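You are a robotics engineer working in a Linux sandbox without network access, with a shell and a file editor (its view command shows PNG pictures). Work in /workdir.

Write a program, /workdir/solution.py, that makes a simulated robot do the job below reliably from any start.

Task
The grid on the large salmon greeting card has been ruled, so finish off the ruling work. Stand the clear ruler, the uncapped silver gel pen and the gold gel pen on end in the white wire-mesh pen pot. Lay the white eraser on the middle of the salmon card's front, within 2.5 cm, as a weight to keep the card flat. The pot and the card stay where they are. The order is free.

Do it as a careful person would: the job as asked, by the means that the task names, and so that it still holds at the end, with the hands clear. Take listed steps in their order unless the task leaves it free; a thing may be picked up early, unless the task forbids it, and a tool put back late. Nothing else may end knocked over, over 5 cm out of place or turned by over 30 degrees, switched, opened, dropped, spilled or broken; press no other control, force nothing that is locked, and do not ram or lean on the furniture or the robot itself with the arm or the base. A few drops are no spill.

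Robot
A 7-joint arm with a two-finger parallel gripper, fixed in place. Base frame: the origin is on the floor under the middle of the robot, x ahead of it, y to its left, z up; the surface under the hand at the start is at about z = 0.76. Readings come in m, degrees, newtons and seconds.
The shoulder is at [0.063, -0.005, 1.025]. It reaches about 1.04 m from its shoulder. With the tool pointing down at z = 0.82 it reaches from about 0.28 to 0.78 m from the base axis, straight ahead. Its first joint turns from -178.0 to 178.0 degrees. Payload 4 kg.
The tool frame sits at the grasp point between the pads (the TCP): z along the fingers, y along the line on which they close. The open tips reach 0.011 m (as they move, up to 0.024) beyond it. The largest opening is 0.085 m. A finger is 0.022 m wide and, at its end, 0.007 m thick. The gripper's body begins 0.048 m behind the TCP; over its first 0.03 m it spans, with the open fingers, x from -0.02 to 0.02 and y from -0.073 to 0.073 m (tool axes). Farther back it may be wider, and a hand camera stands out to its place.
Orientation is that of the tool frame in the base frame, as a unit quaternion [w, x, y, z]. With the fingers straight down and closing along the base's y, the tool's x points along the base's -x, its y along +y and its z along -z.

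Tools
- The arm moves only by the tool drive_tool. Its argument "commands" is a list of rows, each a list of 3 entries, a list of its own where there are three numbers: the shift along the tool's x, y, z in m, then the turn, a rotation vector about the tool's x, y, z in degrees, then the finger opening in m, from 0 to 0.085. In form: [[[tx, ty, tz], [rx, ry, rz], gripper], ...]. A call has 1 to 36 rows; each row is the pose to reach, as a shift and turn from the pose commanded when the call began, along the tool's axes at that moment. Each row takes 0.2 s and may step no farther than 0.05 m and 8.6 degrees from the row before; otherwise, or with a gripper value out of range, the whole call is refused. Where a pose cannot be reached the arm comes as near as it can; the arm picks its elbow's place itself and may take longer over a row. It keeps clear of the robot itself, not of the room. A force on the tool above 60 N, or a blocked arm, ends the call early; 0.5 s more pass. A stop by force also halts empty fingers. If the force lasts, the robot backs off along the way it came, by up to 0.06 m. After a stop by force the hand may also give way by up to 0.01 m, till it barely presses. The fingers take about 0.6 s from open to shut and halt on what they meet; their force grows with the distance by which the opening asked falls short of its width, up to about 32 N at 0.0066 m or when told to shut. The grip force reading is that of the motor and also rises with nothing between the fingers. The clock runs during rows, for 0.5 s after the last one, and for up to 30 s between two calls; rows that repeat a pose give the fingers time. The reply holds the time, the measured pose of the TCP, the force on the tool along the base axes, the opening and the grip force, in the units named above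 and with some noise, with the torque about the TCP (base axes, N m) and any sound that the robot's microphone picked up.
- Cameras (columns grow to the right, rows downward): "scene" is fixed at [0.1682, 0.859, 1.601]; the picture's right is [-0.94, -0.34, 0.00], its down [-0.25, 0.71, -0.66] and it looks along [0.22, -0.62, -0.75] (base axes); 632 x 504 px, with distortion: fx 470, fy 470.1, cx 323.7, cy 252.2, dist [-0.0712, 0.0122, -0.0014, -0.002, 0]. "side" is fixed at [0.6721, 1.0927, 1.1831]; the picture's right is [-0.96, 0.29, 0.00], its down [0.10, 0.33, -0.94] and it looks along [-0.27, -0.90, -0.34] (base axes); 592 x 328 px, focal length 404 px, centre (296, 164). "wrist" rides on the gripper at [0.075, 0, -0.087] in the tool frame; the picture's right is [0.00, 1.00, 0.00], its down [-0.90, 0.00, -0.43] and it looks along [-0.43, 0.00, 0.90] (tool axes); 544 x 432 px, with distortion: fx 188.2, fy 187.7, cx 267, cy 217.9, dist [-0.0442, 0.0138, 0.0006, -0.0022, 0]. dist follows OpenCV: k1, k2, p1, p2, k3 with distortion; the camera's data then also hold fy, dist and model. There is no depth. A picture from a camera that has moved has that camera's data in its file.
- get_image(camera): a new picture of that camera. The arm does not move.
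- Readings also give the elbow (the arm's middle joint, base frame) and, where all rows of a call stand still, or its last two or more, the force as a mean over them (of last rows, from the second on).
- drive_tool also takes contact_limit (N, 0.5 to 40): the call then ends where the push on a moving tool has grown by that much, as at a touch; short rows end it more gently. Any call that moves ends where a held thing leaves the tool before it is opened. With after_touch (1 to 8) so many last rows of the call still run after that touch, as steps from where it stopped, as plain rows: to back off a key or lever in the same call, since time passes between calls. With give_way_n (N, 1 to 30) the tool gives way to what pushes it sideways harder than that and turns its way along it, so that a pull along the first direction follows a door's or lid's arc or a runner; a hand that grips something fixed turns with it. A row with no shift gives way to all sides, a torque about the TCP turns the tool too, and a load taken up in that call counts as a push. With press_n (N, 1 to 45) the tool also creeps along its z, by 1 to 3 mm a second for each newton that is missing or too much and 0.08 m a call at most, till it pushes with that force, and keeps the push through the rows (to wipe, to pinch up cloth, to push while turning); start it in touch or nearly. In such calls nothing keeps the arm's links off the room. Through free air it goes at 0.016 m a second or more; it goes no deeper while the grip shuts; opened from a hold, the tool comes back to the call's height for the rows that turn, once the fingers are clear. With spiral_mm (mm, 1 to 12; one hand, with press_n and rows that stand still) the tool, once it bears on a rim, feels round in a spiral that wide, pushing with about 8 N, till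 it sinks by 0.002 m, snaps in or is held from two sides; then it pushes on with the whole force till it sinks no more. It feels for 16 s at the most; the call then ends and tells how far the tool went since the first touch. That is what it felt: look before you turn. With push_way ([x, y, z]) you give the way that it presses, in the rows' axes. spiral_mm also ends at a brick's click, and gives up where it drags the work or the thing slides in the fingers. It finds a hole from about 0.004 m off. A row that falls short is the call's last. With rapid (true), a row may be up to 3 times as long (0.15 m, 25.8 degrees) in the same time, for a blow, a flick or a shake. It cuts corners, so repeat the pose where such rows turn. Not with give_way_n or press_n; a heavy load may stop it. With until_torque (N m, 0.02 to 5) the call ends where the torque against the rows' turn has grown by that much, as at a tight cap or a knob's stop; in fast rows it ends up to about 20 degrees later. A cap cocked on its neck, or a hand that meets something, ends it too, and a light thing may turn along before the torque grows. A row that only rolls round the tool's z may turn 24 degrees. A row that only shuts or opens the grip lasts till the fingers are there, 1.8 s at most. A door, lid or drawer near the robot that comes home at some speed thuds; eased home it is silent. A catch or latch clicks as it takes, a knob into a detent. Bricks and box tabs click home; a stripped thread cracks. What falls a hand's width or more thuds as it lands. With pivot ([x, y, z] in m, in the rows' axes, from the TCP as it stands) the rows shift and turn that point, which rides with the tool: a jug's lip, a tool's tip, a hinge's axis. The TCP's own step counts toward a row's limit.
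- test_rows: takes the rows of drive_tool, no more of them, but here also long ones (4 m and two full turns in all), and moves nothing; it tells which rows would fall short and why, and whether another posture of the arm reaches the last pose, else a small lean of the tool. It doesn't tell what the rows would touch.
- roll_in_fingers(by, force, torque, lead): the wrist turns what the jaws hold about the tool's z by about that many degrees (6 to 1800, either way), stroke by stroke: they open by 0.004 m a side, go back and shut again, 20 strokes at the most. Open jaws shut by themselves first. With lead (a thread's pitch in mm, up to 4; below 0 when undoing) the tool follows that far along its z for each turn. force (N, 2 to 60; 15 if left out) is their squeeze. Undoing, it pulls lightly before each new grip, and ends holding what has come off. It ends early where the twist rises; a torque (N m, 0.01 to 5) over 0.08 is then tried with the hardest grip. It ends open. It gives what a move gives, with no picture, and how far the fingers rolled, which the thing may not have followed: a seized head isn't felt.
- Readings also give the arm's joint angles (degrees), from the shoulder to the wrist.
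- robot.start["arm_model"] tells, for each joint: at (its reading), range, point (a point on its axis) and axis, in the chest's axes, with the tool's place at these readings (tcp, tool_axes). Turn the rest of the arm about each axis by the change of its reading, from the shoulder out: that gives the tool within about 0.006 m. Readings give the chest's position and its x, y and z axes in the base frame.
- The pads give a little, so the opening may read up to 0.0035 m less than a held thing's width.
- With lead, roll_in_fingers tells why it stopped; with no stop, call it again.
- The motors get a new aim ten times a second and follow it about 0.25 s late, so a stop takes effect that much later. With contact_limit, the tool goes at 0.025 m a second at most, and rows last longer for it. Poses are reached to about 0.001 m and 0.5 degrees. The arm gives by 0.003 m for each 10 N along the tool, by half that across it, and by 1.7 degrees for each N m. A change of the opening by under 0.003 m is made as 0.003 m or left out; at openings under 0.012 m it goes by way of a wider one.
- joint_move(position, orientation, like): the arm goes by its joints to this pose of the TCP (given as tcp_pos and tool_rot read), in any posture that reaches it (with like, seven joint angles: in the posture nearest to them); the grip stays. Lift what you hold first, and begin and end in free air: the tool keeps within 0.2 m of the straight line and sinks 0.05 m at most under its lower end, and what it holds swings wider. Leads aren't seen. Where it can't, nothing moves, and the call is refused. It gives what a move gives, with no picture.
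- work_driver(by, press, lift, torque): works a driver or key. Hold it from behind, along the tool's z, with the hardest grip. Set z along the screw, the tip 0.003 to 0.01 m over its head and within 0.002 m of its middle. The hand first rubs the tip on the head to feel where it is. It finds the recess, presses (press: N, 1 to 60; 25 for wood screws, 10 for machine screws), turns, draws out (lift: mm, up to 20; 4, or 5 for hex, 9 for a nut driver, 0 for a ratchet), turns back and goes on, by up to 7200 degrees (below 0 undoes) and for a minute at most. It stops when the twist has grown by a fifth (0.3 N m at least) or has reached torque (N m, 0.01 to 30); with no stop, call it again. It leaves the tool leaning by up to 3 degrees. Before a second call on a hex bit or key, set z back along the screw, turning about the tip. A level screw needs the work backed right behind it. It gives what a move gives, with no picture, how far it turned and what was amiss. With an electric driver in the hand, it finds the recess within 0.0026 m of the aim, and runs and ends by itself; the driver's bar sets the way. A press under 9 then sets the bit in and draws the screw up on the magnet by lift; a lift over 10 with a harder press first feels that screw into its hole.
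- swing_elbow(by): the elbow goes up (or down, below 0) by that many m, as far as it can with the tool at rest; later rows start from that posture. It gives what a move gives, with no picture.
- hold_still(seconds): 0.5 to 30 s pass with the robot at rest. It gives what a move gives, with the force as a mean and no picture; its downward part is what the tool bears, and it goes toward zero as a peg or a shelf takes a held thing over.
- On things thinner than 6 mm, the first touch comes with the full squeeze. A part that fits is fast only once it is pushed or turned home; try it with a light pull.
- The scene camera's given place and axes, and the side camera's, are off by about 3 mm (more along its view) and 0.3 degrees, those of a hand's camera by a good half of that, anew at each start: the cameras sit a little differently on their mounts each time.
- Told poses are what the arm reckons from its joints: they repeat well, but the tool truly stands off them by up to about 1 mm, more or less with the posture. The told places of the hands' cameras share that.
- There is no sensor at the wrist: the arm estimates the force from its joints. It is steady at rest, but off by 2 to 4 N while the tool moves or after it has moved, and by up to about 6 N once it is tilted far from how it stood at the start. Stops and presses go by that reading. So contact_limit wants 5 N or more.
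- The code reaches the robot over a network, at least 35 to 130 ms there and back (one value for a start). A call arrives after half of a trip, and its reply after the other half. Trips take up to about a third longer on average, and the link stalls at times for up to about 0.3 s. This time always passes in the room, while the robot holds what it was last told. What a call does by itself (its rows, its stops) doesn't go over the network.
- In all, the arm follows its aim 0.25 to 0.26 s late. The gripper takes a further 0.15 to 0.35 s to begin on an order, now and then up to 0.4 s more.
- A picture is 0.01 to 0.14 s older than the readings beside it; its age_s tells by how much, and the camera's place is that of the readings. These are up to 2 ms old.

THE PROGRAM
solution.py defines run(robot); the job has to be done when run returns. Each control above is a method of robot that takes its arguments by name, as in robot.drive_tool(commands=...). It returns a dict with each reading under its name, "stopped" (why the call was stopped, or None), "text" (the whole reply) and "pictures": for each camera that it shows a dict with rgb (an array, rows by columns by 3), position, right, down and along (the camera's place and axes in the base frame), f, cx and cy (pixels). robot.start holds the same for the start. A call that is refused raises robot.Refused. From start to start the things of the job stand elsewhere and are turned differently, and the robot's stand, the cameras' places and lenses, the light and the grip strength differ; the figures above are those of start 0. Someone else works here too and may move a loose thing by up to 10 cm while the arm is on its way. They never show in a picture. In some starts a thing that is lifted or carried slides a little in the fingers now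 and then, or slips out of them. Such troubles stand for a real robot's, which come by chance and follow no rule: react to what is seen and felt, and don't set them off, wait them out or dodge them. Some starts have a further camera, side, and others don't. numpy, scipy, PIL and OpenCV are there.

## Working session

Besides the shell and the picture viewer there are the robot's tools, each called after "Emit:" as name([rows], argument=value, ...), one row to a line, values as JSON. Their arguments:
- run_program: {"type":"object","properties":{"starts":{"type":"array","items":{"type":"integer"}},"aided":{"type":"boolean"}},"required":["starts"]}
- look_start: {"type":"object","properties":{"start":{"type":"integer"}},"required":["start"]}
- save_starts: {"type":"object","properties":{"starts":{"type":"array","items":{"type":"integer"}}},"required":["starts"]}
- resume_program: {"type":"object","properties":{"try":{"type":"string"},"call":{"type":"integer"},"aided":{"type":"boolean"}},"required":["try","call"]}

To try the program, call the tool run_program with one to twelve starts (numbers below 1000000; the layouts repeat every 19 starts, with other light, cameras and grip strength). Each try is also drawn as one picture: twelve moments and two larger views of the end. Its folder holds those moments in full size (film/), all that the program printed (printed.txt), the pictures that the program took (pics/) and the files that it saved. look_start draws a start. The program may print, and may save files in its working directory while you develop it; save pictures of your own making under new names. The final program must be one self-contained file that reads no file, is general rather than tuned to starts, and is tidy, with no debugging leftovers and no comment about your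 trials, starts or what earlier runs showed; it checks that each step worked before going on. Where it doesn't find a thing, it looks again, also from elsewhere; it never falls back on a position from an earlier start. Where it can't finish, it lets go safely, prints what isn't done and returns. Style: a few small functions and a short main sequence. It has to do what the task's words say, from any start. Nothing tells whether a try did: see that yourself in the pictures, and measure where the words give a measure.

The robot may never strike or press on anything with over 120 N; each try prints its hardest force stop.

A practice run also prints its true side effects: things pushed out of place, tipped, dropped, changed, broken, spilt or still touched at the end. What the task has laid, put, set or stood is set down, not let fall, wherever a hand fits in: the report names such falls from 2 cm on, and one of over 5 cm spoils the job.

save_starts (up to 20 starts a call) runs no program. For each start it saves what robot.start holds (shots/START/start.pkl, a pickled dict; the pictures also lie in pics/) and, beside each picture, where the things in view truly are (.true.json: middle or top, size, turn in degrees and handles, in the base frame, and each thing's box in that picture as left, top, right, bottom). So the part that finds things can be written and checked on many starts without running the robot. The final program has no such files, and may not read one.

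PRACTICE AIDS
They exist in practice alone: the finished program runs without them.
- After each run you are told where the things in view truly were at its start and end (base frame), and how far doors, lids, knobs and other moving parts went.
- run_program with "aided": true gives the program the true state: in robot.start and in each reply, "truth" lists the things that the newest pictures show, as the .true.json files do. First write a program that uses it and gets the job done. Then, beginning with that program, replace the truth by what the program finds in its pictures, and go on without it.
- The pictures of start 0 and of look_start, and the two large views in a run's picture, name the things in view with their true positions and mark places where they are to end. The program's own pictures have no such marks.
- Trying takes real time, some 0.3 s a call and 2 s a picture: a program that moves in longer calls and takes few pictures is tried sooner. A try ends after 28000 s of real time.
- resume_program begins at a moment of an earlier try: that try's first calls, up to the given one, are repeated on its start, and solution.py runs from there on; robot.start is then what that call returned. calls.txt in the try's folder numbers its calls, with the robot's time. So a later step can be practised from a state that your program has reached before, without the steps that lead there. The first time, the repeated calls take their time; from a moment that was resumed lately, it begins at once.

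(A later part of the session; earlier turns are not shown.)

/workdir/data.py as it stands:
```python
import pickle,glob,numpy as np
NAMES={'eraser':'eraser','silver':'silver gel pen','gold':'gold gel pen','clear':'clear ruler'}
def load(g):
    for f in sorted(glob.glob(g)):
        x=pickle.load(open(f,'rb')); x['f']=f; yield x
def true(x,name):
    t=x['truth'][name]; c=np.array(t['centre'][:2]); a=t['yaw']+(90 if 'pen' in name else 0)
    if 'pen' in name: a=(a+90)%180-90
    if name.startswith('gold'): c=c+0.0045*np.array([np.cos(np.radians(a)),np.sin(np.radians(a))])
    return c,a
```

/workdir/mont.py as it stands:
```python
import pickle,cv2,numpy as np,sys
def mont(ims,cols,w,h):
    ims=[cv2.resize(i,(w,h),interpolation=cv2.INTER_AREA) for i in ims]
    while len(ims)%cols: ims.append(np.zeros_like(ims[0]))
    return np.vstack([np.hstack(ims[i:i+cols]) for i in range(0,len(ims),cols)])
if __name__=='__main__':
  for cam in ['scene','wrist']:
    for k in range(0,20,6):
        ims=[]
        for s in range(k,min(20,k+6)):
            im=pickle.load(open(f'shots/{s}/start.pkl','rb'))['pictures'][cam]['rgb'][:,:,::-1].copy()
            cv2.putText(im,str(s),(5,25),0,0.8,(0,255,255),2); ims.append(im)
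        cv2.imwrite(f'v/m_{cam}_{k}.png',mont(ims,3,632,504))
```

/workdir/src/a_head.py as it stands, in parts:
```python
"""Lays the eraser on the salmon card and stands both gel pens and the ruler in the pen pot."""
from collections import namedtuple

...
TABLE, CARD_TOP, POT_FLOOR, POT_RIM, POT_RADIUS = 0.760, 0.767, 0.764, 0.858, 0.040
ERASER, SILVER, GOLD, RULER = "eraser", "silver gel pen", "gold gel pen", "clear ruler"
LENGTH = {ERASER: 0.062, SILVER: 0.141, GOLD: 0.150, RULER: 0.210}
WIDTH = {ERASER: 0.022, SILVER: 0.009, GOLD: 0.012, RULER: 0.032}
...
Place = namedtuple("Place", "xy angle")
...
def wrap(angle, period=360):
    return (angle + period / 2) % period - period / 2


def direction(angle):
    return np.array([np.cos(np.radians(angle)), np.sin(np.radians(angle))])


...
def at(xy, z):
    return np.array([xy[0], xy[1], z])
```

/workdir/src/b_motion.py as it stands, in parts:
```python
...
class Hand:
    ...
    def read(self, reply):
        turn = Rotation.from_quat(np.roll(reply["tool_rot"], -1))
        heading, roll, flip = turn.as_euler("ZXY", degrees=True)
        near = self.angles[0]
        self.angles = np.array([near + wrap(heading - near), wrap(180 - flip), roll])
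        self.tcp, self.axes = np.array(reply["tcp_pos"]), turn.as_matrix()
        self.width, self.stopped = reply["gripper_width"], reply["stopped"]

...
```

View /workdir/v/a.png

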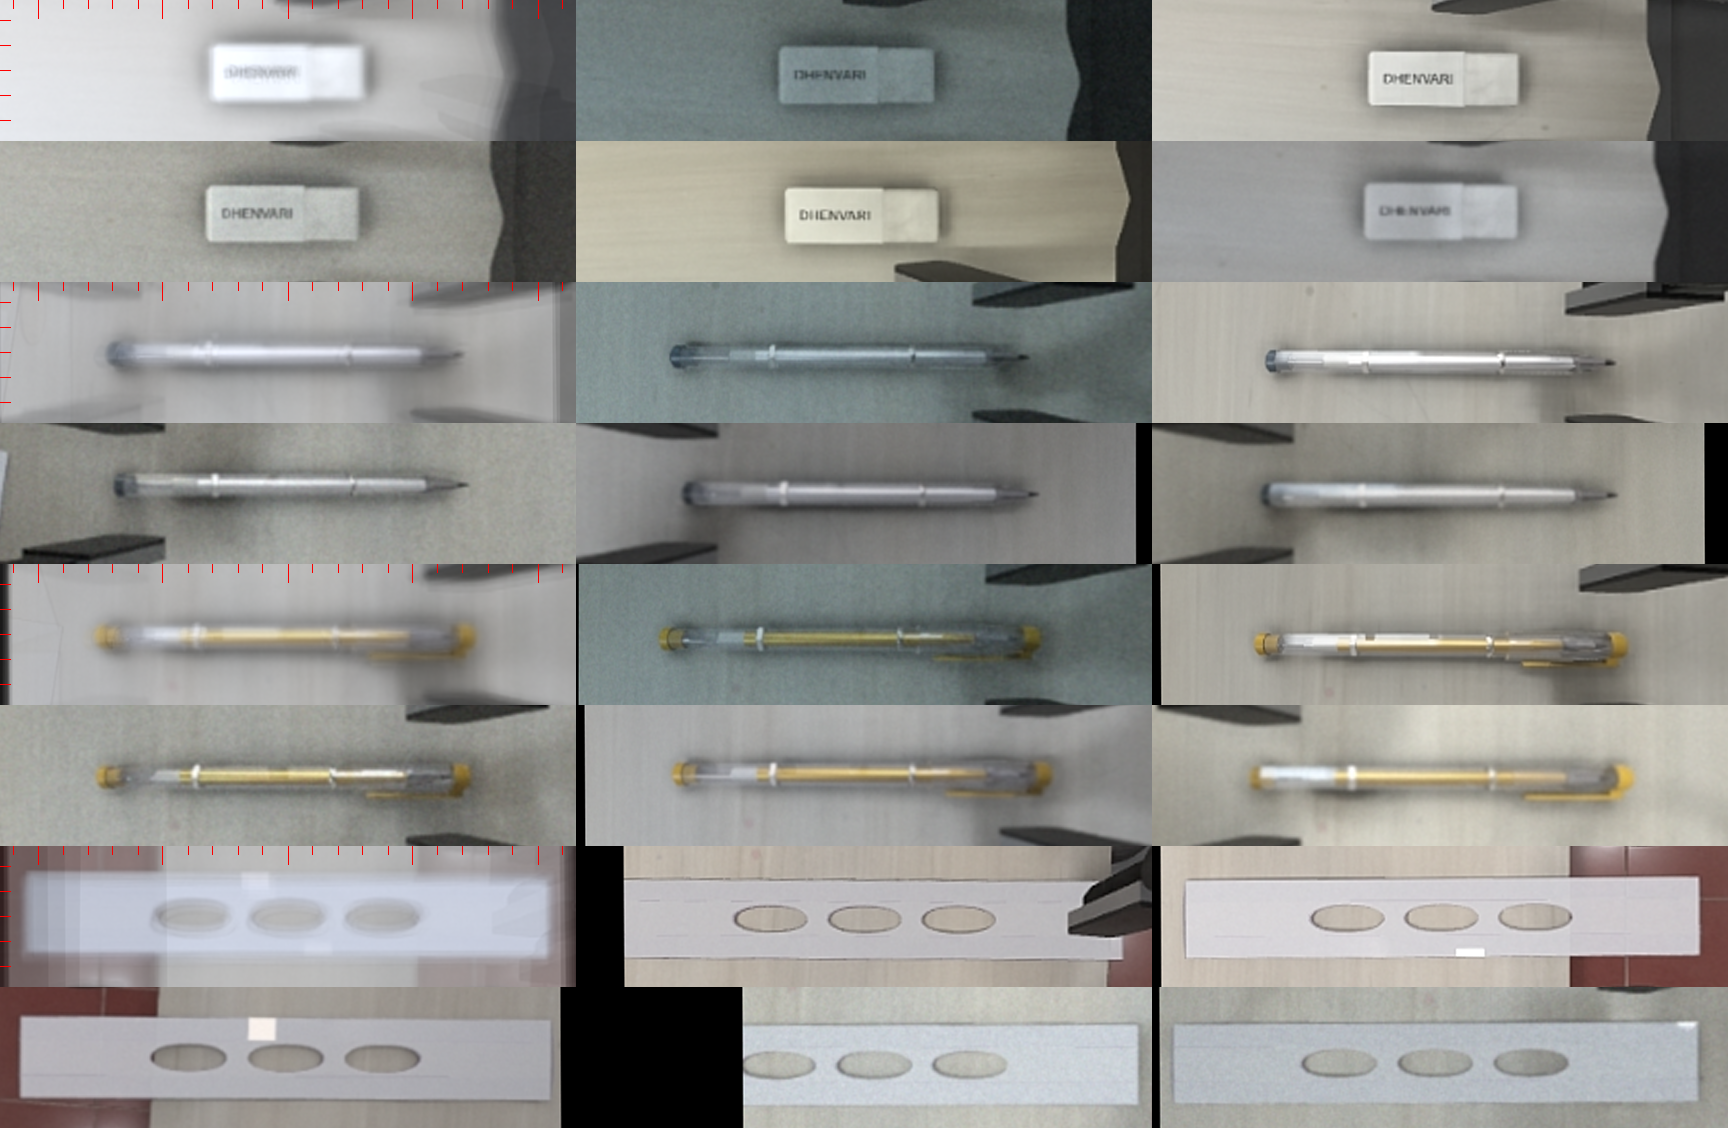

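```bash
cd /workdir && cat > src/c_vision.py <<'E'
# ---------------------------------------------------------------- seeing

# How things look from above: (from, to, half width) in mm and the colour relative to the table's.
YELLOW = (0.9, 0.68, 0.3)
LOOKS = {
    ERASER: [(-35, 35, 15, 0.85), (-31, 31, 11, 1.12)],
    SILVER: [(-73, 68, 7, 0.88), (-70, 54, 4.5, 0.78), (-45, 54, 2.5, 1.02), (-70.5, -64, 4.5, 0.45),
             (54, 64, 3, 0.62), (64, 70.5, 1.2, 0.4)],
    GOLD: [(-77, 77, 7.5, 0.88), (-75, 75, 4.5, 0.78), (-43, 48, 2.5, YELLOW), (-65, -44, 2.5, 0.95),
           (48, 68, 4, 0.6), (-75, -67, 4.5, YELLOW), (68, 75, 5, YELLOW)],
    RULER: [(-105, 105, 16, (0.96, 1.0, 1.12))],
}
RULER_HOLES = (-38, 0, 38)
TOP = {ERASER: 0.012, SILVER: 0.0045, GOLD: 0.005, RULER: 0.001}
WEIGHTS = {ERASER: (1, 1, 1, 0.5), SILVER: (1, 1, 1, 1), GOLD: (1, 1, 1, 1.5), RULER: (1, 1, 0.3, 1)}


def plane_view(picture, middle, half, scale, axes=np.eye(3)):
    """The picture as it falls on the plane through `middle` along the first two axes.
    Returns the logarithm of its colours and a mask of the places that the hand does not hide."""
    across, along = (np.arange(-round(h / scale), round(h / scale) + 1) * scale for h in half)
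    rays = middle - picture["position"] + across[None, :, None] * axes[:, 0] + along[:, None, None] * axes[:, 1]
    depth = np.maximum(rays @ picture["along"], 1e-3)
    x, y = (np.clip(rays @ picture[axis] / depth, -2, 2) for axis in ("right", "down"))
    k1, k2, p1, p2, k3 = picture.get("dist", np.zeros(5))
    r2 = x * x + y * y
    radial = 1 + r2 * (k1 + r2 * (k2 + r2 * k3))
    u = picture["cx"] + picture["f"] * (x * radial + 2 * p1 * x * y + p2 * (r2 + 2 * x * x))
    v = picture["cy"] + picture.get("fy", picture["f"]) * (y * radial + p1 * (r2 + 2 * y * y) + 2 * p2 * x * y)
    rows, columns = picture["rgb"].shape[:2]
    beside = np.abs(x) - picture["opening"] / 0.29
    hand = (y > 0.6) | ((beside > 0) & (y > 0.06 + np.maximum(0.45 * (beside - 0.25), 0)))
    seen = (u > 1) & (u < columns - 2) & (v > 1) & (v < rows - 2) & ~hand
    colours = cv2.remap(picture["rgb"].astype(np.float32), u.astype(np.float32), v.astype(np.float32),
                        cv2.INTER_LINEAR, borderMode=cv2.BORDER_REPLICATE)
    return np.log(colours + 8), seen


def features(colours, seen, scale):
    """Edge direction (two layers), lightness and yellowness against the surroundings."""
    blurred = cv2.GaussianBlur(colours, (0, 0), max(0.0007 / scale, 0.7))
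    layers = np.dstack([blurred.mean(axis=2), blurred[..., :2].mean(axis=2) - blurred[..., 2]])
    dx, dy = (cv2.Sobel(layers, -1, *order, scale=1 / 8) for order in ((1, 0), (0, 1)))
    energy = (dx * dx + dy * dy).sum(axis=2)
    floor = 3 * np.median(energy[seen]) if seen.any() else 0
    energy += max(floor, (6 * scale) ** 2)
    edges = np.dstack([(dx * dx - dy * dy).sum(axis=2), (2 * dx * dy).sum(axis=2)]) / energy[..., None]
    coarse = np.clip((layers - np.median(layers, axis=(0, 1))) * 100 + 128, 0, 255).astype(np.uint8)
    ground = np.dstack([cv2.medianBlur(coarse[..., i], int(0.04 / scale) * 2 + 1) for i in (0, 1)])
    contrast = layers - np.median(layers, axis=(0, 1)) - (ground - 127.5) / 100
    return (np.dstack([edges, 0.7 * np.tanh(contrast / (0.2, 0.12))]) * seen[..., None]).astype(np.float32)


@lru_cache(maxsize=None)
def pattern(name, scale, angle):
    """The features of a drawing of the thing, and the window within which they count."""
    reach = round((LENGTH[name] / 2 + 0.02) / scale)
    x, y = np.meshgrid(*[(np.arange(-3 * reach - 1, 3 * reach + 2)) * scale / 3 * 1000] * 2)
    cos, sin = direction(angle)
    along, across = x * cos + y * sin, np.abs(y * cos - x * sin)
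    drawing = np.ones(x.shape + (3,), np.float32)
    for first, last, half, colour in LOOKS[name]:
        drawing[(along > first) & (along < last) & (across < half)] = colour
    for hole in RULER_HOLES * (name == RULER):
        drawing[np.hypot((along - hole) / 15, across / 5.5) < 1] = 0.95
    drawing = cv2.GaussianBlur(np.log(drawing), (0, 0), 1.5)[1::3, 1::3]
    window = ((np.abs(along) < LENGTH[name] * 500 + 12) & (across < WIDTH[name] * 500 + 7))[1::3, 1::3]
    rows, columns = (slice(index.min(), index.max() + 1) for index in np.nonzero(window))
    layers = features(drawing, window, scale)[rows, columns] * np.float32(WEIGHTS[name])
    return layers / np.linalg.norm(layers), window[rows, columns].astype(np.float32)


def likeness(layers, template, window):
    """Normalised correlation of the template with the layers around each of their points."""
    overlap = sum(cv2.filter2D(layers[..., i], -1, template[..., i], borderType=cv2.BORDER_CONSTANT)
                  for i in range(4))
    energy = cv2.filter2D((layers**2).sum(axis=2), -1, window, borderType=cv2.BORDER_CONSTANT)
    return overlap / np.sqrt(np.maximum(energy, 0) + 0.03 * window.sum())


def grid(middle, shape, scale):
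    columns, rows = np.meshgrid(np.arange(shape[1]) - shape[1] // 2, np.arange(shape[0]) - shape[0] // 2)
    return middle + scale * np.dstack([columns, rows])


def scan(picture, name, middle, reach, angles, scale, z):
    """For each point around `middle`: how well the thing fits there, and at which angle."""
    half = reach + LENGTH[name] / 2 + 0.015
    colours, seen = plane_view(picture, at(middle, z), (half, half), scale)
    layers = features(colours, seen, scale) * np.float32(WEIGHTS[name])
    scores = np.array([likeness(layers, *pattern(name, scale, angle % 360)) for angle in angles])
    points = grid(middle, seen.shape, scale)
    near = np.linalg.norm(points - middle, axis=2) <= reach
    return scores.max(axis=0)[near], points[near], np.array(angles)[scores.argmax(axis=0)][near]


def refine(picture, name, place, floor=TABLE):
    """The score and place of the best fit close to a guess, whichever way round the thing lies."""
    angles = [round(place.angle) + flip + turn for flip in (0, 180)[:1 + (name in (SILVER, GOLD))]
              for turn in range(-4, 5)]
    scores, points, turns = scan(picture, name, place.xy, 0.012, angles, 0.001, floor + TOP[name])
    best = scores.argmax()
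    return scores[best], Place(points[best], turns[best])


def search(picture, name, middle, reach, allowed, floor=TABLE):
    """The score and place of the best fit among the allowed points."""
    scores, points, turns = scan(picture, name, middle, reach, range(0, 180, 4), 0.002, floor + TOP[name])
    scores[~allowed(points)] = -1
    found = []
    for _ in range(3):
        best = scores.argmax()
        if scores[best] > -1:
            found.append(refine(picture, name, Place(points[best], turns[best]), floor))
        scores[np.linalg.norm(points - points[best], axis=1) < 0.015] = -1
    return max(found, key=lambda fit: fit[0], default=(0, None))


E
sed -i 's/^from collections import namedtuple/from collections import namedtuple\nfrom functools import lru_cache/' src/a_head.py
cat > ev1.py <<'E'
import sys,time
exec(open('src/a_head.py').read()+open('src/b_motion.py').read()+open('src/c_vision.py').read())
from data import *
np.set_printoptions(suppress=True,precision=2,linewidth=200)
for k in sys.argv[1:]:
    n=NAMES[k]; print(k)
    for x in load(f'runs/01[123]_*/*close_{k}*'):
        p=x['pic']; p['opening']=x['w']; c,a=true(x,n); t=time.time()
        s,pl=refine(p,n,Place(c+[0.003,-0.002],a+2))
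        d=pl.xy-c
        print('  ',x['f'][5:22],'%.2f'%s,np.array([d@direction(a),d@direction(a+90)])*1000,wrap(pl.angle-a),'%.2f'%(time.time()-t))
E
python3 ev1.py eraser silver gold clear
```

```text
eraser
   011_start0/p04_wr 0.62 [-1.17  1.91] 0.0 0.18
   011_start0/p05_wr 0.60 [-3.16  1.73] -1.0 0.08
   012_start1/p04_wr 0.63 [0. 0.] 0.0 0.13
   012_start2/p04_wr 0.66 [-3. -2.] 0.0 0.08
   012_start3/p04_wr 0.70 [ 1. -1.] 0.0 0.08
   012_start4/p04_wr 0.68 [ 1. -3.] 0.0 0.08
   012_start7/p04_wr 0.69 [-1. -1.] 1.0 0.08
   012_start9/p04_wr 0.67 [-2. -1.] 0.0 0.08
   013_start10/p05_w 0.68 [2.99 0.26] -1.0 0.08
   013_start10/p06_w 0.68 [-0.82 -2.08] -1.0 0.08
   013_start10/p07_w 0.67 [-0.82 -2.08] 0.0 0.08
   013_start11/p05_w 0.67 [0. 0.] 0.0 0.07
   013_start12/p05_w 0.69 [ 1. -1.] 0.0 0.08
   013_start17/p05_w 0.69 [-1.  1.] 0.0 0.06
   013_start5/p05_wr 0.62 [-0. -1.] 1.0 0.06
   013_start6/p05_wr 0.68 [ 1. -1.] 0.0 0.06
   013_start8/p05_wr 0.70 [-2.  1.] 0.0 0.06
silver
   011_start0/p13_wr 0.54 [-2. -9.] 178.0 0.82
   011_start0/p20_wr 0.56 [-2. -8.] 178.0 0.28
   011_start0/p27_wr 0.56 [ 6.16 -8.89] -180.0 0.37
   012_start1/p12_wr 0.59 [ 0. -1.] -1.0 0.31
   012_start2/p12_wr 0.59 [-5. -1.] -1.0 0.25
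   012_start3/p12_wr 0.53 [-1. -0.] -1.0 0.24
   012_start4/p12_wr 0.57 [ 0. -3.] -1.0 0.32
   012_start7/p12_wr 0.58 [-3.  1.] 1.0 0.26
   012_start9/p21_wr 0.54 [1. 3.] 1.0 0.23
   013_start10/p13_w 0.60 [-1. -1.] -1.0 0.23
   013_start11/p11_w 0.58 [-1.  1.] -1.0 0.24
   013_start12/p11_w 0.55 [-1.  1.] -1.0 0.24
   013_start17/p11_w 0.55 [1. 0.] -1.0 0.23
   013_start5/p11_wr 0.52 [-1. -1.] -1.0 0.23
   013_start6/p11_wr 0.59 [0. 1.] -1.0 0.24
   013_start8/p11_wr 0.60 [-2.  1.] -1.0 0.23
gold
   011_start0/p36_wr 0.54 [-1.  1.] 0.0 0.75
   012_start1/p21_wr 0.62 [ 1. -2.] 0.0 0.27
   012_start2/p21_wr 0.67 [-5. -2.] 0.0 0.31
   012_start3/p21_wr 0.55 [-1. -2.] 0.0 0.31
   012_start4/p21_wr 0.57 [ 1. -5.] 0.0 0.31
   012_start7/p21_wr 0.60 [-1. -0.] 0.0 0.31
   012_start9/p12_wr 0.62 [-1. -1.] 0.0 0.31
   013_start10/p21_w 0.66 [ 0. -1.] 0.0 0.31
   013_start11/p19_w 0.66 [0. 0.] 0.0 0.30
   013_start12/p19_w 0.54 [-1. -2.] 0.0 0.32
   013_start17/p19_w 0.60 [ 1. -1.] 0.0 0.33
   013_start5/p19_wr 0.50 [-1. -2.] 0.0 0.32
   013_start6/p19_wr 0.64 [ 0. -2.] 0.0 0.32
   013_start8/p19_wr 0.59 [-1. -1.] 0.0 0.32
clear
   011_start0/p45_wr 0.67 [-1.98 -1.03] 0.0 1.03
   011_start0/p48_wr 0.74 [-0.93  2.03] 0.0 0.97
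   012_start1/p30_wr 0.67 [0.83 1.14] 0.0 0.86
   012_start1/p33_wr 0.71 [ 1.86 -4.07] 0.0 0.30
   012_start1/p34_wr 0.74 [-0.03 -1.  ] 0.0 0.30
   012_start1/p35_wr 0.75 [-0.03 -1.  ] 0.0 0.31
   012_start1/p42_wr 0.64 [0.03 1.  ] 0.0 0.30
   012_start1/p45_wr 0.74 [0. 0.] 0.0 0.45
   012_start2/p30_wr 0.65 [-2.3   2.77] -1.0 0.94
   012_start2/p33_wr 0.76 [2. 2.] 0.0 0.73
   012_start3/p30_wr 0.71 [-2.21 -0.33] 0.0 0.99
   012_start3/p33_wr 0.75 [-1.07 -0.93] 0.0 0.58
   012_start4/p30_wr 0.70 [ 3.  -0.1] 0.0 0.30
   012_start4/p33_wr 0.78 [-1.  2.] 0.0 0.30
   012_start7/p30_wr 0.68 [1.02 0.98] 0.0 0.30
   012_start9/p30_wr 0.66 [0.99 0.16] 0.0 0.28
   012_start9/p33_wr 0.67 [ 3.95 -3.07] 0.0 0.30
   012_start9/p34_wr 0.76 [-2.03 -1.96] 0.0 0.29
   012_start9/p35_wr 0.82 [-2.03 -1.96] 0.0 0.29
   012_start9/p42_wr 0.72 [-3. -1.] 1.0 0.28
   012_start9/p45_wr 0.77 [-1. -4.] 0.0 0.28
   013_start10/p29_w 0.67 [-1.07  0.93] 0.0 0.28
   013_start10/p33_w 0.78 [1. 2.] 0.0 0.28
   013_start11/p27_w 0.73 [0. 0.] 0.0 0.83
   013_start11/p31_w 0.77 [-1. -0.] 0.0 0.22
   013_start12/p27_w 0.66 [0. 0.] 0.0 0.26
   013_start12/p31_w 0.72 [-1. -1.] 0.0 0.22
   013_start17/p27_w 0.67 [-0.89 -1.1 ] 1.0 0.23
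   013_start17/p31_w 0.78 [-0.96  1.03] 0.0 0.24
   013_start5/p27_wr 0.69 [-3. -0.] 0.0 0.69
   013_start5/p31_wr 0.76 [-0.96  2.02] 0.0 0.23
   013_start6/p27_wr 0.68 [-0.75 -1.2 ] 0.0 0.56
   013_start6/p31_wr 0.77 [1.02 0.98] -1.0 0.22
   013_start8/p27_wr 0.68 [0.44 0.9 ] 0.0 0.68
   013_start8/p31_wr 0.79 [2.02 0.96] -1.0 0.25
```

```bash
cd /workdir && cat > t1.py <<'E'
from data import *; import cv2
from mont import mont
ims=[]
for x in load('runs/01[123]_*/p0[45]*close_eraser*'):
    p=x['pic']; im=cv2.resize(p['rgb'][215:315,190:350,::-1],None,fx=3,fy=3,interpolation=cv2.INTER_CUBIC); cv2.putText(im,x['f'][5:16]+' %.4f %.1f %.1f'%(x['w'],p['cx'],p['cy']),(5,20),0,0.6,(0,255,255),2); ims.append(im)
    print(x['f'],p['f'],p['fy'],p['cx'],p['cy'],(x['R'].T@(p['position']-x['p'])).round(4),(x['R'].T@p['along']).round(3))
x=next(load('runs/011*/p13*')); ims.append(x['pic']['rgb'][:,:,::-1]); print(x['truth']['silver gel pen'],x['p'])
cv2.imwrite('v/a.png',mont(ims,4,480,300))
E
python3 t1.py
```

```text
runs/011_start0/p04_wrist_close_eraser.pkl 188.2 187.7 267.0 217.9 [ 0.0747  0.0009 -0.0867] [-0.431 -0.     0.902]
runs/011_start0/p05_wrist_close_eraser.pkl 188.2 187.7 267.0 217.9 [ 0.0746  0.0006 -0.0865] [-0.431 -0.001  0.902]
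runs/012_start1/p04_wrist_close_eraser.pkl 188.2 187.7 267.0 217.9 [ 0.0747  0.0005 -0.0875] [-0.43  -0.001  0.903]
runs/012_start2/p04_wrist_close_eraser.pkl 188.2 187.7 267.0 217.9 [ 0.075  -0.0007 -0.087 ] [-0.429 -0.     0.903]
runs/012_start3/p04_wrist_close_eraser.pkl 188.2 187.7 267.0 217.9 [ 0.0743 -0.0007 -0.0873] [-0.432  0.001  0.902]
runs/012_start4/p04_wrist_close_eraser.pkl 188.2 187.7 267.0 217.9 [ 0.0743  0.0001 -0.0876] [-0.432 -0.001  0.902]
runs/012_start7/p04_wrist_close_eraser.pkl 188.2 187.7 267.0 217.9 [ 0.0752  0.0004 -0.0866] [-0.431 -0.     0.903]
runs/012_start9/p04_wrist_close_eraser.pkl 188.2 187.7 267.0 217.9 [ 0.0758  0.0002 -0.0868] [-0.43   0.001  0.903]
runs/013_start10/p05_wrist_close_eraser.pkl 188.2 187.7 267.0 217.9 [ 0.0752  0.0007 -0.0868] [-0.432 -0.     0.902]
runs/013_start11/p05_wrist_close_eraser.pkl 188.2 187.7 267.0 217.9 [ 0.0751  0.0003 -0.087 ] [-0.43  -0.     0.903]
runs/013_start12/p05_wrist_close_eraser.pkl 188.2 187.7 267.0 217.9 [ 0.0745 -0.0007 -0.0872] [-0.43  -0.001  0.903]
runs/013_start17/p05_wrist_close_eraser.pkl 188.2 187.7 267.0 217.9 [ 0.0752 -0.0005 -0.0876] [-0.429  0.001  0.903]
runs/013_start5/p05_wrist_close_eraser.pkl 188.2 187.7 267.0 217.9 [ 0.0741  0.0004 -0.0875] [-0.429 -0.001  0.903]
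runs/013_start6/p05_wrist_close_eraser.pkl 188.2 187.7 267.0 217.9 [ 0.0751 -0.0004 -0.0867] [-0.433 -0.002  0.901]
runs/013_start8/p05_wrist_close_eraser.pkl 188.2 187.7 267.0 217.9 [ 0.0753  0.0014 -0.0869] [-0.431  0.     0.903]
{'name': 'silver gel pen', 'centre': [0.38, 0.28, 0.764], 'size': [0.01, 0.008, 0.141], 'yaw': -90.0, 'tilt': 90, 'foot_top_z': [0.76, 0.768]} [0.4348 0.2797 0.8137]
```

View /workdir/v/a.png

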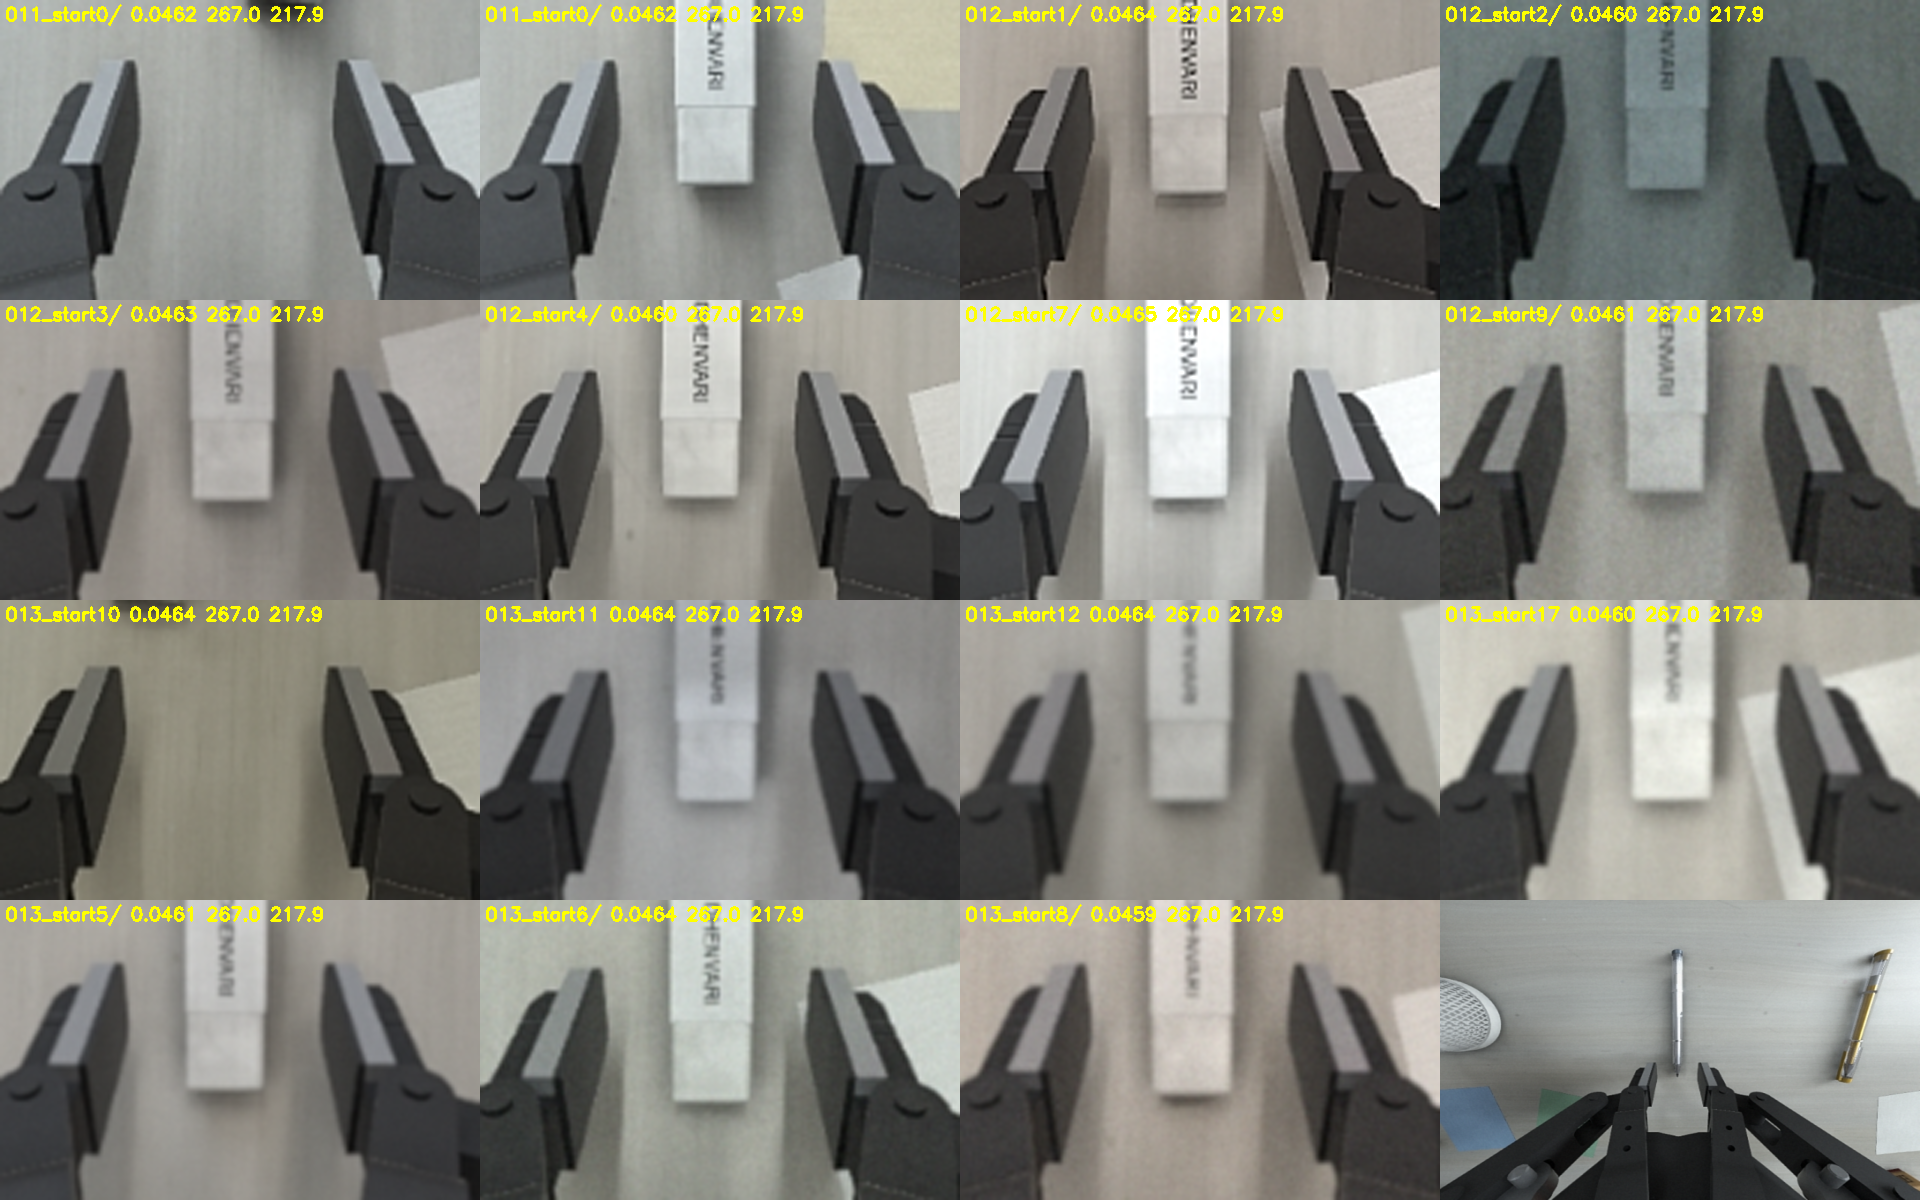

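```bash
cd /workdir && cat src/a_head.py src/b_motion.py
```

```text
"""Lays the eraser on the salmon card and stands both gel pens and the ruler in the pen pot."""
from collections import namedtuple
from functools import lru_cache

import cv2
import numpy as np
from scipy.spatial.transform import Rotation

# Heights above the floor and sizes of the things, in m.
TABLE, CARD_TOP, POT_FLOOR, POT_RIM, POT_RADIUS = 0.760, 0.767, 0.764, 0.858, 0.040
ERASER, SILVER, GOLD, RULER = "eraser", "silver gel pen", "gold gel pen", "clear ruler"
LENGTH = {ERASER: 0.062, SILVER: 0.141, GOLD: 0.150, RULER: 0.210}
WIDTH = {ERASER: 0.022, SILVER: 0.009, GOLD: 0.012, RULER: 0.032}
CARRY, HIGH = 0.915, 1.02

SHOULDER, UPPER_ARM, FOREARM, WRIST_TO_TCP = np.array([0.06, 0.0, 1.025]), 0.421, 0.314, 0.31
# Balls that enclose the hand (x, y, z, radius in the tool frame): fingers, links, cameras, wrist.
HAND_BALLS = np.array(
    [(0, side * y, z, r) for side in (-1, 1)
     for y, z, r in ((0.02, 0.008, 0.016), (0.035, -0.02, 0.018), (0.05, -0.06, 0.022))]
    + [(0.075, 0, -0.097, 0.03), (-0.055, 0, -0.11, 0.03)]
    + [(0, 0, z, 0.046) for z in (-0.09, -0.13, -0.18, -0.24)])

Place = namedtuple("Place", "xy angle")


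class Setback(Exception):
    """A step did not work out and has to be begun again."""


def wrap(angle, period=360):
    return (angle + period / 2) % period - period / 2


def direction(angle):
    return np.array([np.cos(np.radians(angle)), np.sin(np.radians(angle))])


def bearing(vector):
    return np.degrees(np.arctan2(vector[1], vector[0]))


def at(xy, z):
    return np.array([xy[0], xy[1], z])


# ---------------------------------------------------------------- moving

def tool_axes(angles):
    """Tool axes for (heading, pitch, roll). The camera sits opposite the heading; at pitch 0 the
    fingers point down, at 90 along the heading; roll turns the hand about the heading."""
    heading, pitch, roll = angles
    return Rotation.from_euler("ZXY", [heading, roll, 180 - pitch], degrees=True).as_matrix()


def in_range(heading, xy):
    """The heading, give or take whole turns, that the last joint can reach above xy."""
    middle = bearing(xy[:2] - SHOULDER[:2]) - 180
    return middle + wrap(heading - middle)


def posture(tcp, angles):
    """Joint angles that reach a pose with the elbow up."""
    axes = tool_axes(angles)
    wrist = tcp - WRIST_TO_TCP * axes[:, 2] - SHOULDER
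    reach = np.linalg.norm(wrist)
    bend = np.arccos(np.clip((reach**2 - UPPER_ARM**2 - FOREARM**2) / (2 * UPPER_ARM * FOREARM), -1, 1))
    lean = np.arccos(wrist[2] / reach) - np.arctan2(FOREARM * np.sin(bend), UPPER_ARM + FOREARM * np.cos(bend))
    swing, lean, bend = bearing(wrist), np.degrees(lean), np.degrees(bend)
    forearm = Rotation.from_euler("ZY", [swing, lean + bend], degrees=True).as_matrix()
    twist, flex, spin = Rotation.from_matrix(forearm.T @ axes).as_euler("ZYZ", degrees=True)
    spin = 180 + angles[0] - swing + wrap(swing - angles[0] - spin)
    return np.array([swing, lean, 0, bend, -twist, flex, spin])


def joint_room(tcp, angles):
    """Degrees left to the nearest joint limit in a pose."""
    q = posture(tcp, angles)
    return min(105 - q[0], 145 - q[3], q[3] - 10, 170 - abs(q[4]), 117 - q[5], 170 - abs(q[6]))


def pot_room(tcp, angles, pot, filled):
    """Gap between the hand in a pose and the pot with the pens that lean out of it."""
    balls = tcp + HAND_BALLS[:, :3] @ tool_axes(angles).T
    apart = np.linalg.norm(balls[:, :2] - pot, axis=1)
    drums = [(POT_RADIUS, TABLE, POT_RIM)] + filled * [(0.06, POT_RIM, 0.9)]
    gaps = [np.hypot(np.maximum(apart - radius, 0), balls[:, 2] - np.clip(balls[:, 2], low, high))
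            for radius, low, high in drums]
    return np.min(gaps - HAND_BALLS[:, 3])


class Hand:
    """The robot's hand, moved in the base frame."""

    def __init__(self, robot):
        self.robot, self.opening, self.angles = robot, 0.085, np.zeros(3)
        self.read(robot.start)

    def read(self, reply):
        turn = Rotation.from_quat(np.roll(reply["tool_rot"], -1))
        heading, roll, flip = turn.as_euler("ZXY", degrees=True)
        near = self.angles[0]
        self.angles = np.array([near + wrap(heading - near), wrap(180 - flip), roll])
        self.tcp, self.axes = np.array(reply["tcp_pos"]), turn.as_matrix()
        self.width, self.stopped = reply["gripper_width"], reply["stopped"]

    def point(self, offset):
        return self.tcp + self.axes @ offset

    def drive(self, rows, **options):
        self.read(self.robot.drive_tool(commands=rows, **options))

    def move(self, target, angles=None, offset=np.zeros(3), step=0.04, turn=7, **options):
        """Takes the tool point `offset` straight to `target` while the angles change evenly."""
        first = np.r_[self.point(offset), self.angles]
        last = np.r_[target, self.angles if angles is None else angles]
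        swept = np.abs(last - first)[3:].sum()
        length = np.linalg.norm((last - first)[:3]) + np.radians(swept) * np.linalg.norm(offset)
        count = int(np.ceil(max(length / step, swept / turn, 1)))
        poses = np.linspace(first, last, count + 1)[1:]
        for part in np.array_split(poses, int(np.ceil(max(count / 34, swept / 150)))):
            self.drive([self.row(pose, offset) for pose in part], **options)
            if self.stopped:
                if "contact_limit" in options:
                    return
                raise Setback(f"the move was stopped: {self.stopped}")
            if np.linalg.norm(self.point(offset) - part[-1, :3]) > 0.01:
                raise Setback("the arm fell short of a pose")

    def row(self, pose, offset):
        axes = tool_axes(pose[3:])
        shift = self.axes.T @ (pose[:3] - axes @ offset - self.tcp)
        turn = Rotation.from_matrix(self.axes.T @ axes).as_rotvec(degrees=True)
        return [shift.tolist(), turn.tolist(), self.opening]

    def shift(self, by, **options):
        self.move(self.tcp + by, **options)

    def rise(self, z):
        """Goes straight up; above the pot's height the fingers come to point nearly down."""
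        if self.tcp[2] < min(z, 0.87):
            self.move(at(self.tcp, min(z, 0.88)), step=0.025)
        if self.tcp[2] < z - 0.005:
            self.move(at(self.tcp, z), (self.angles[0], max(self.angles[1], -10), self.angles[2]))

    def touch_down(self, depth):
        """Sinks until something is felt; tells whether that happened within `depth`."""
        self.shift([0, 0, -depth], step=0.003, contact_limit=5)
        return bool(self.stopped)

    def grip(self, *openings):
        self.opening = openings[-1]
        self.drive([[[0, 0, 0], [0, 0, 0], opening] for opening in openings for _ in range(3)])

    def jump(self, tcp, angles):
        """Goes by the joints, which also brings the elbow back up."""
        turn = np.roll(Rotation.from_matrix(tool_axes(angles)).as_quat(), 1)
        reply = self.robot.joint_move(position=tcp.tolist(), orientation=turn.tolist(),
                                      like=posture(tcp, angles).tolist())
        self.angles = np.array(angles)
        self.read(reply)

    def look(self, camera="wrist"):
        return self.robot.get_image(camera=camera)["pictures"][camera]
```

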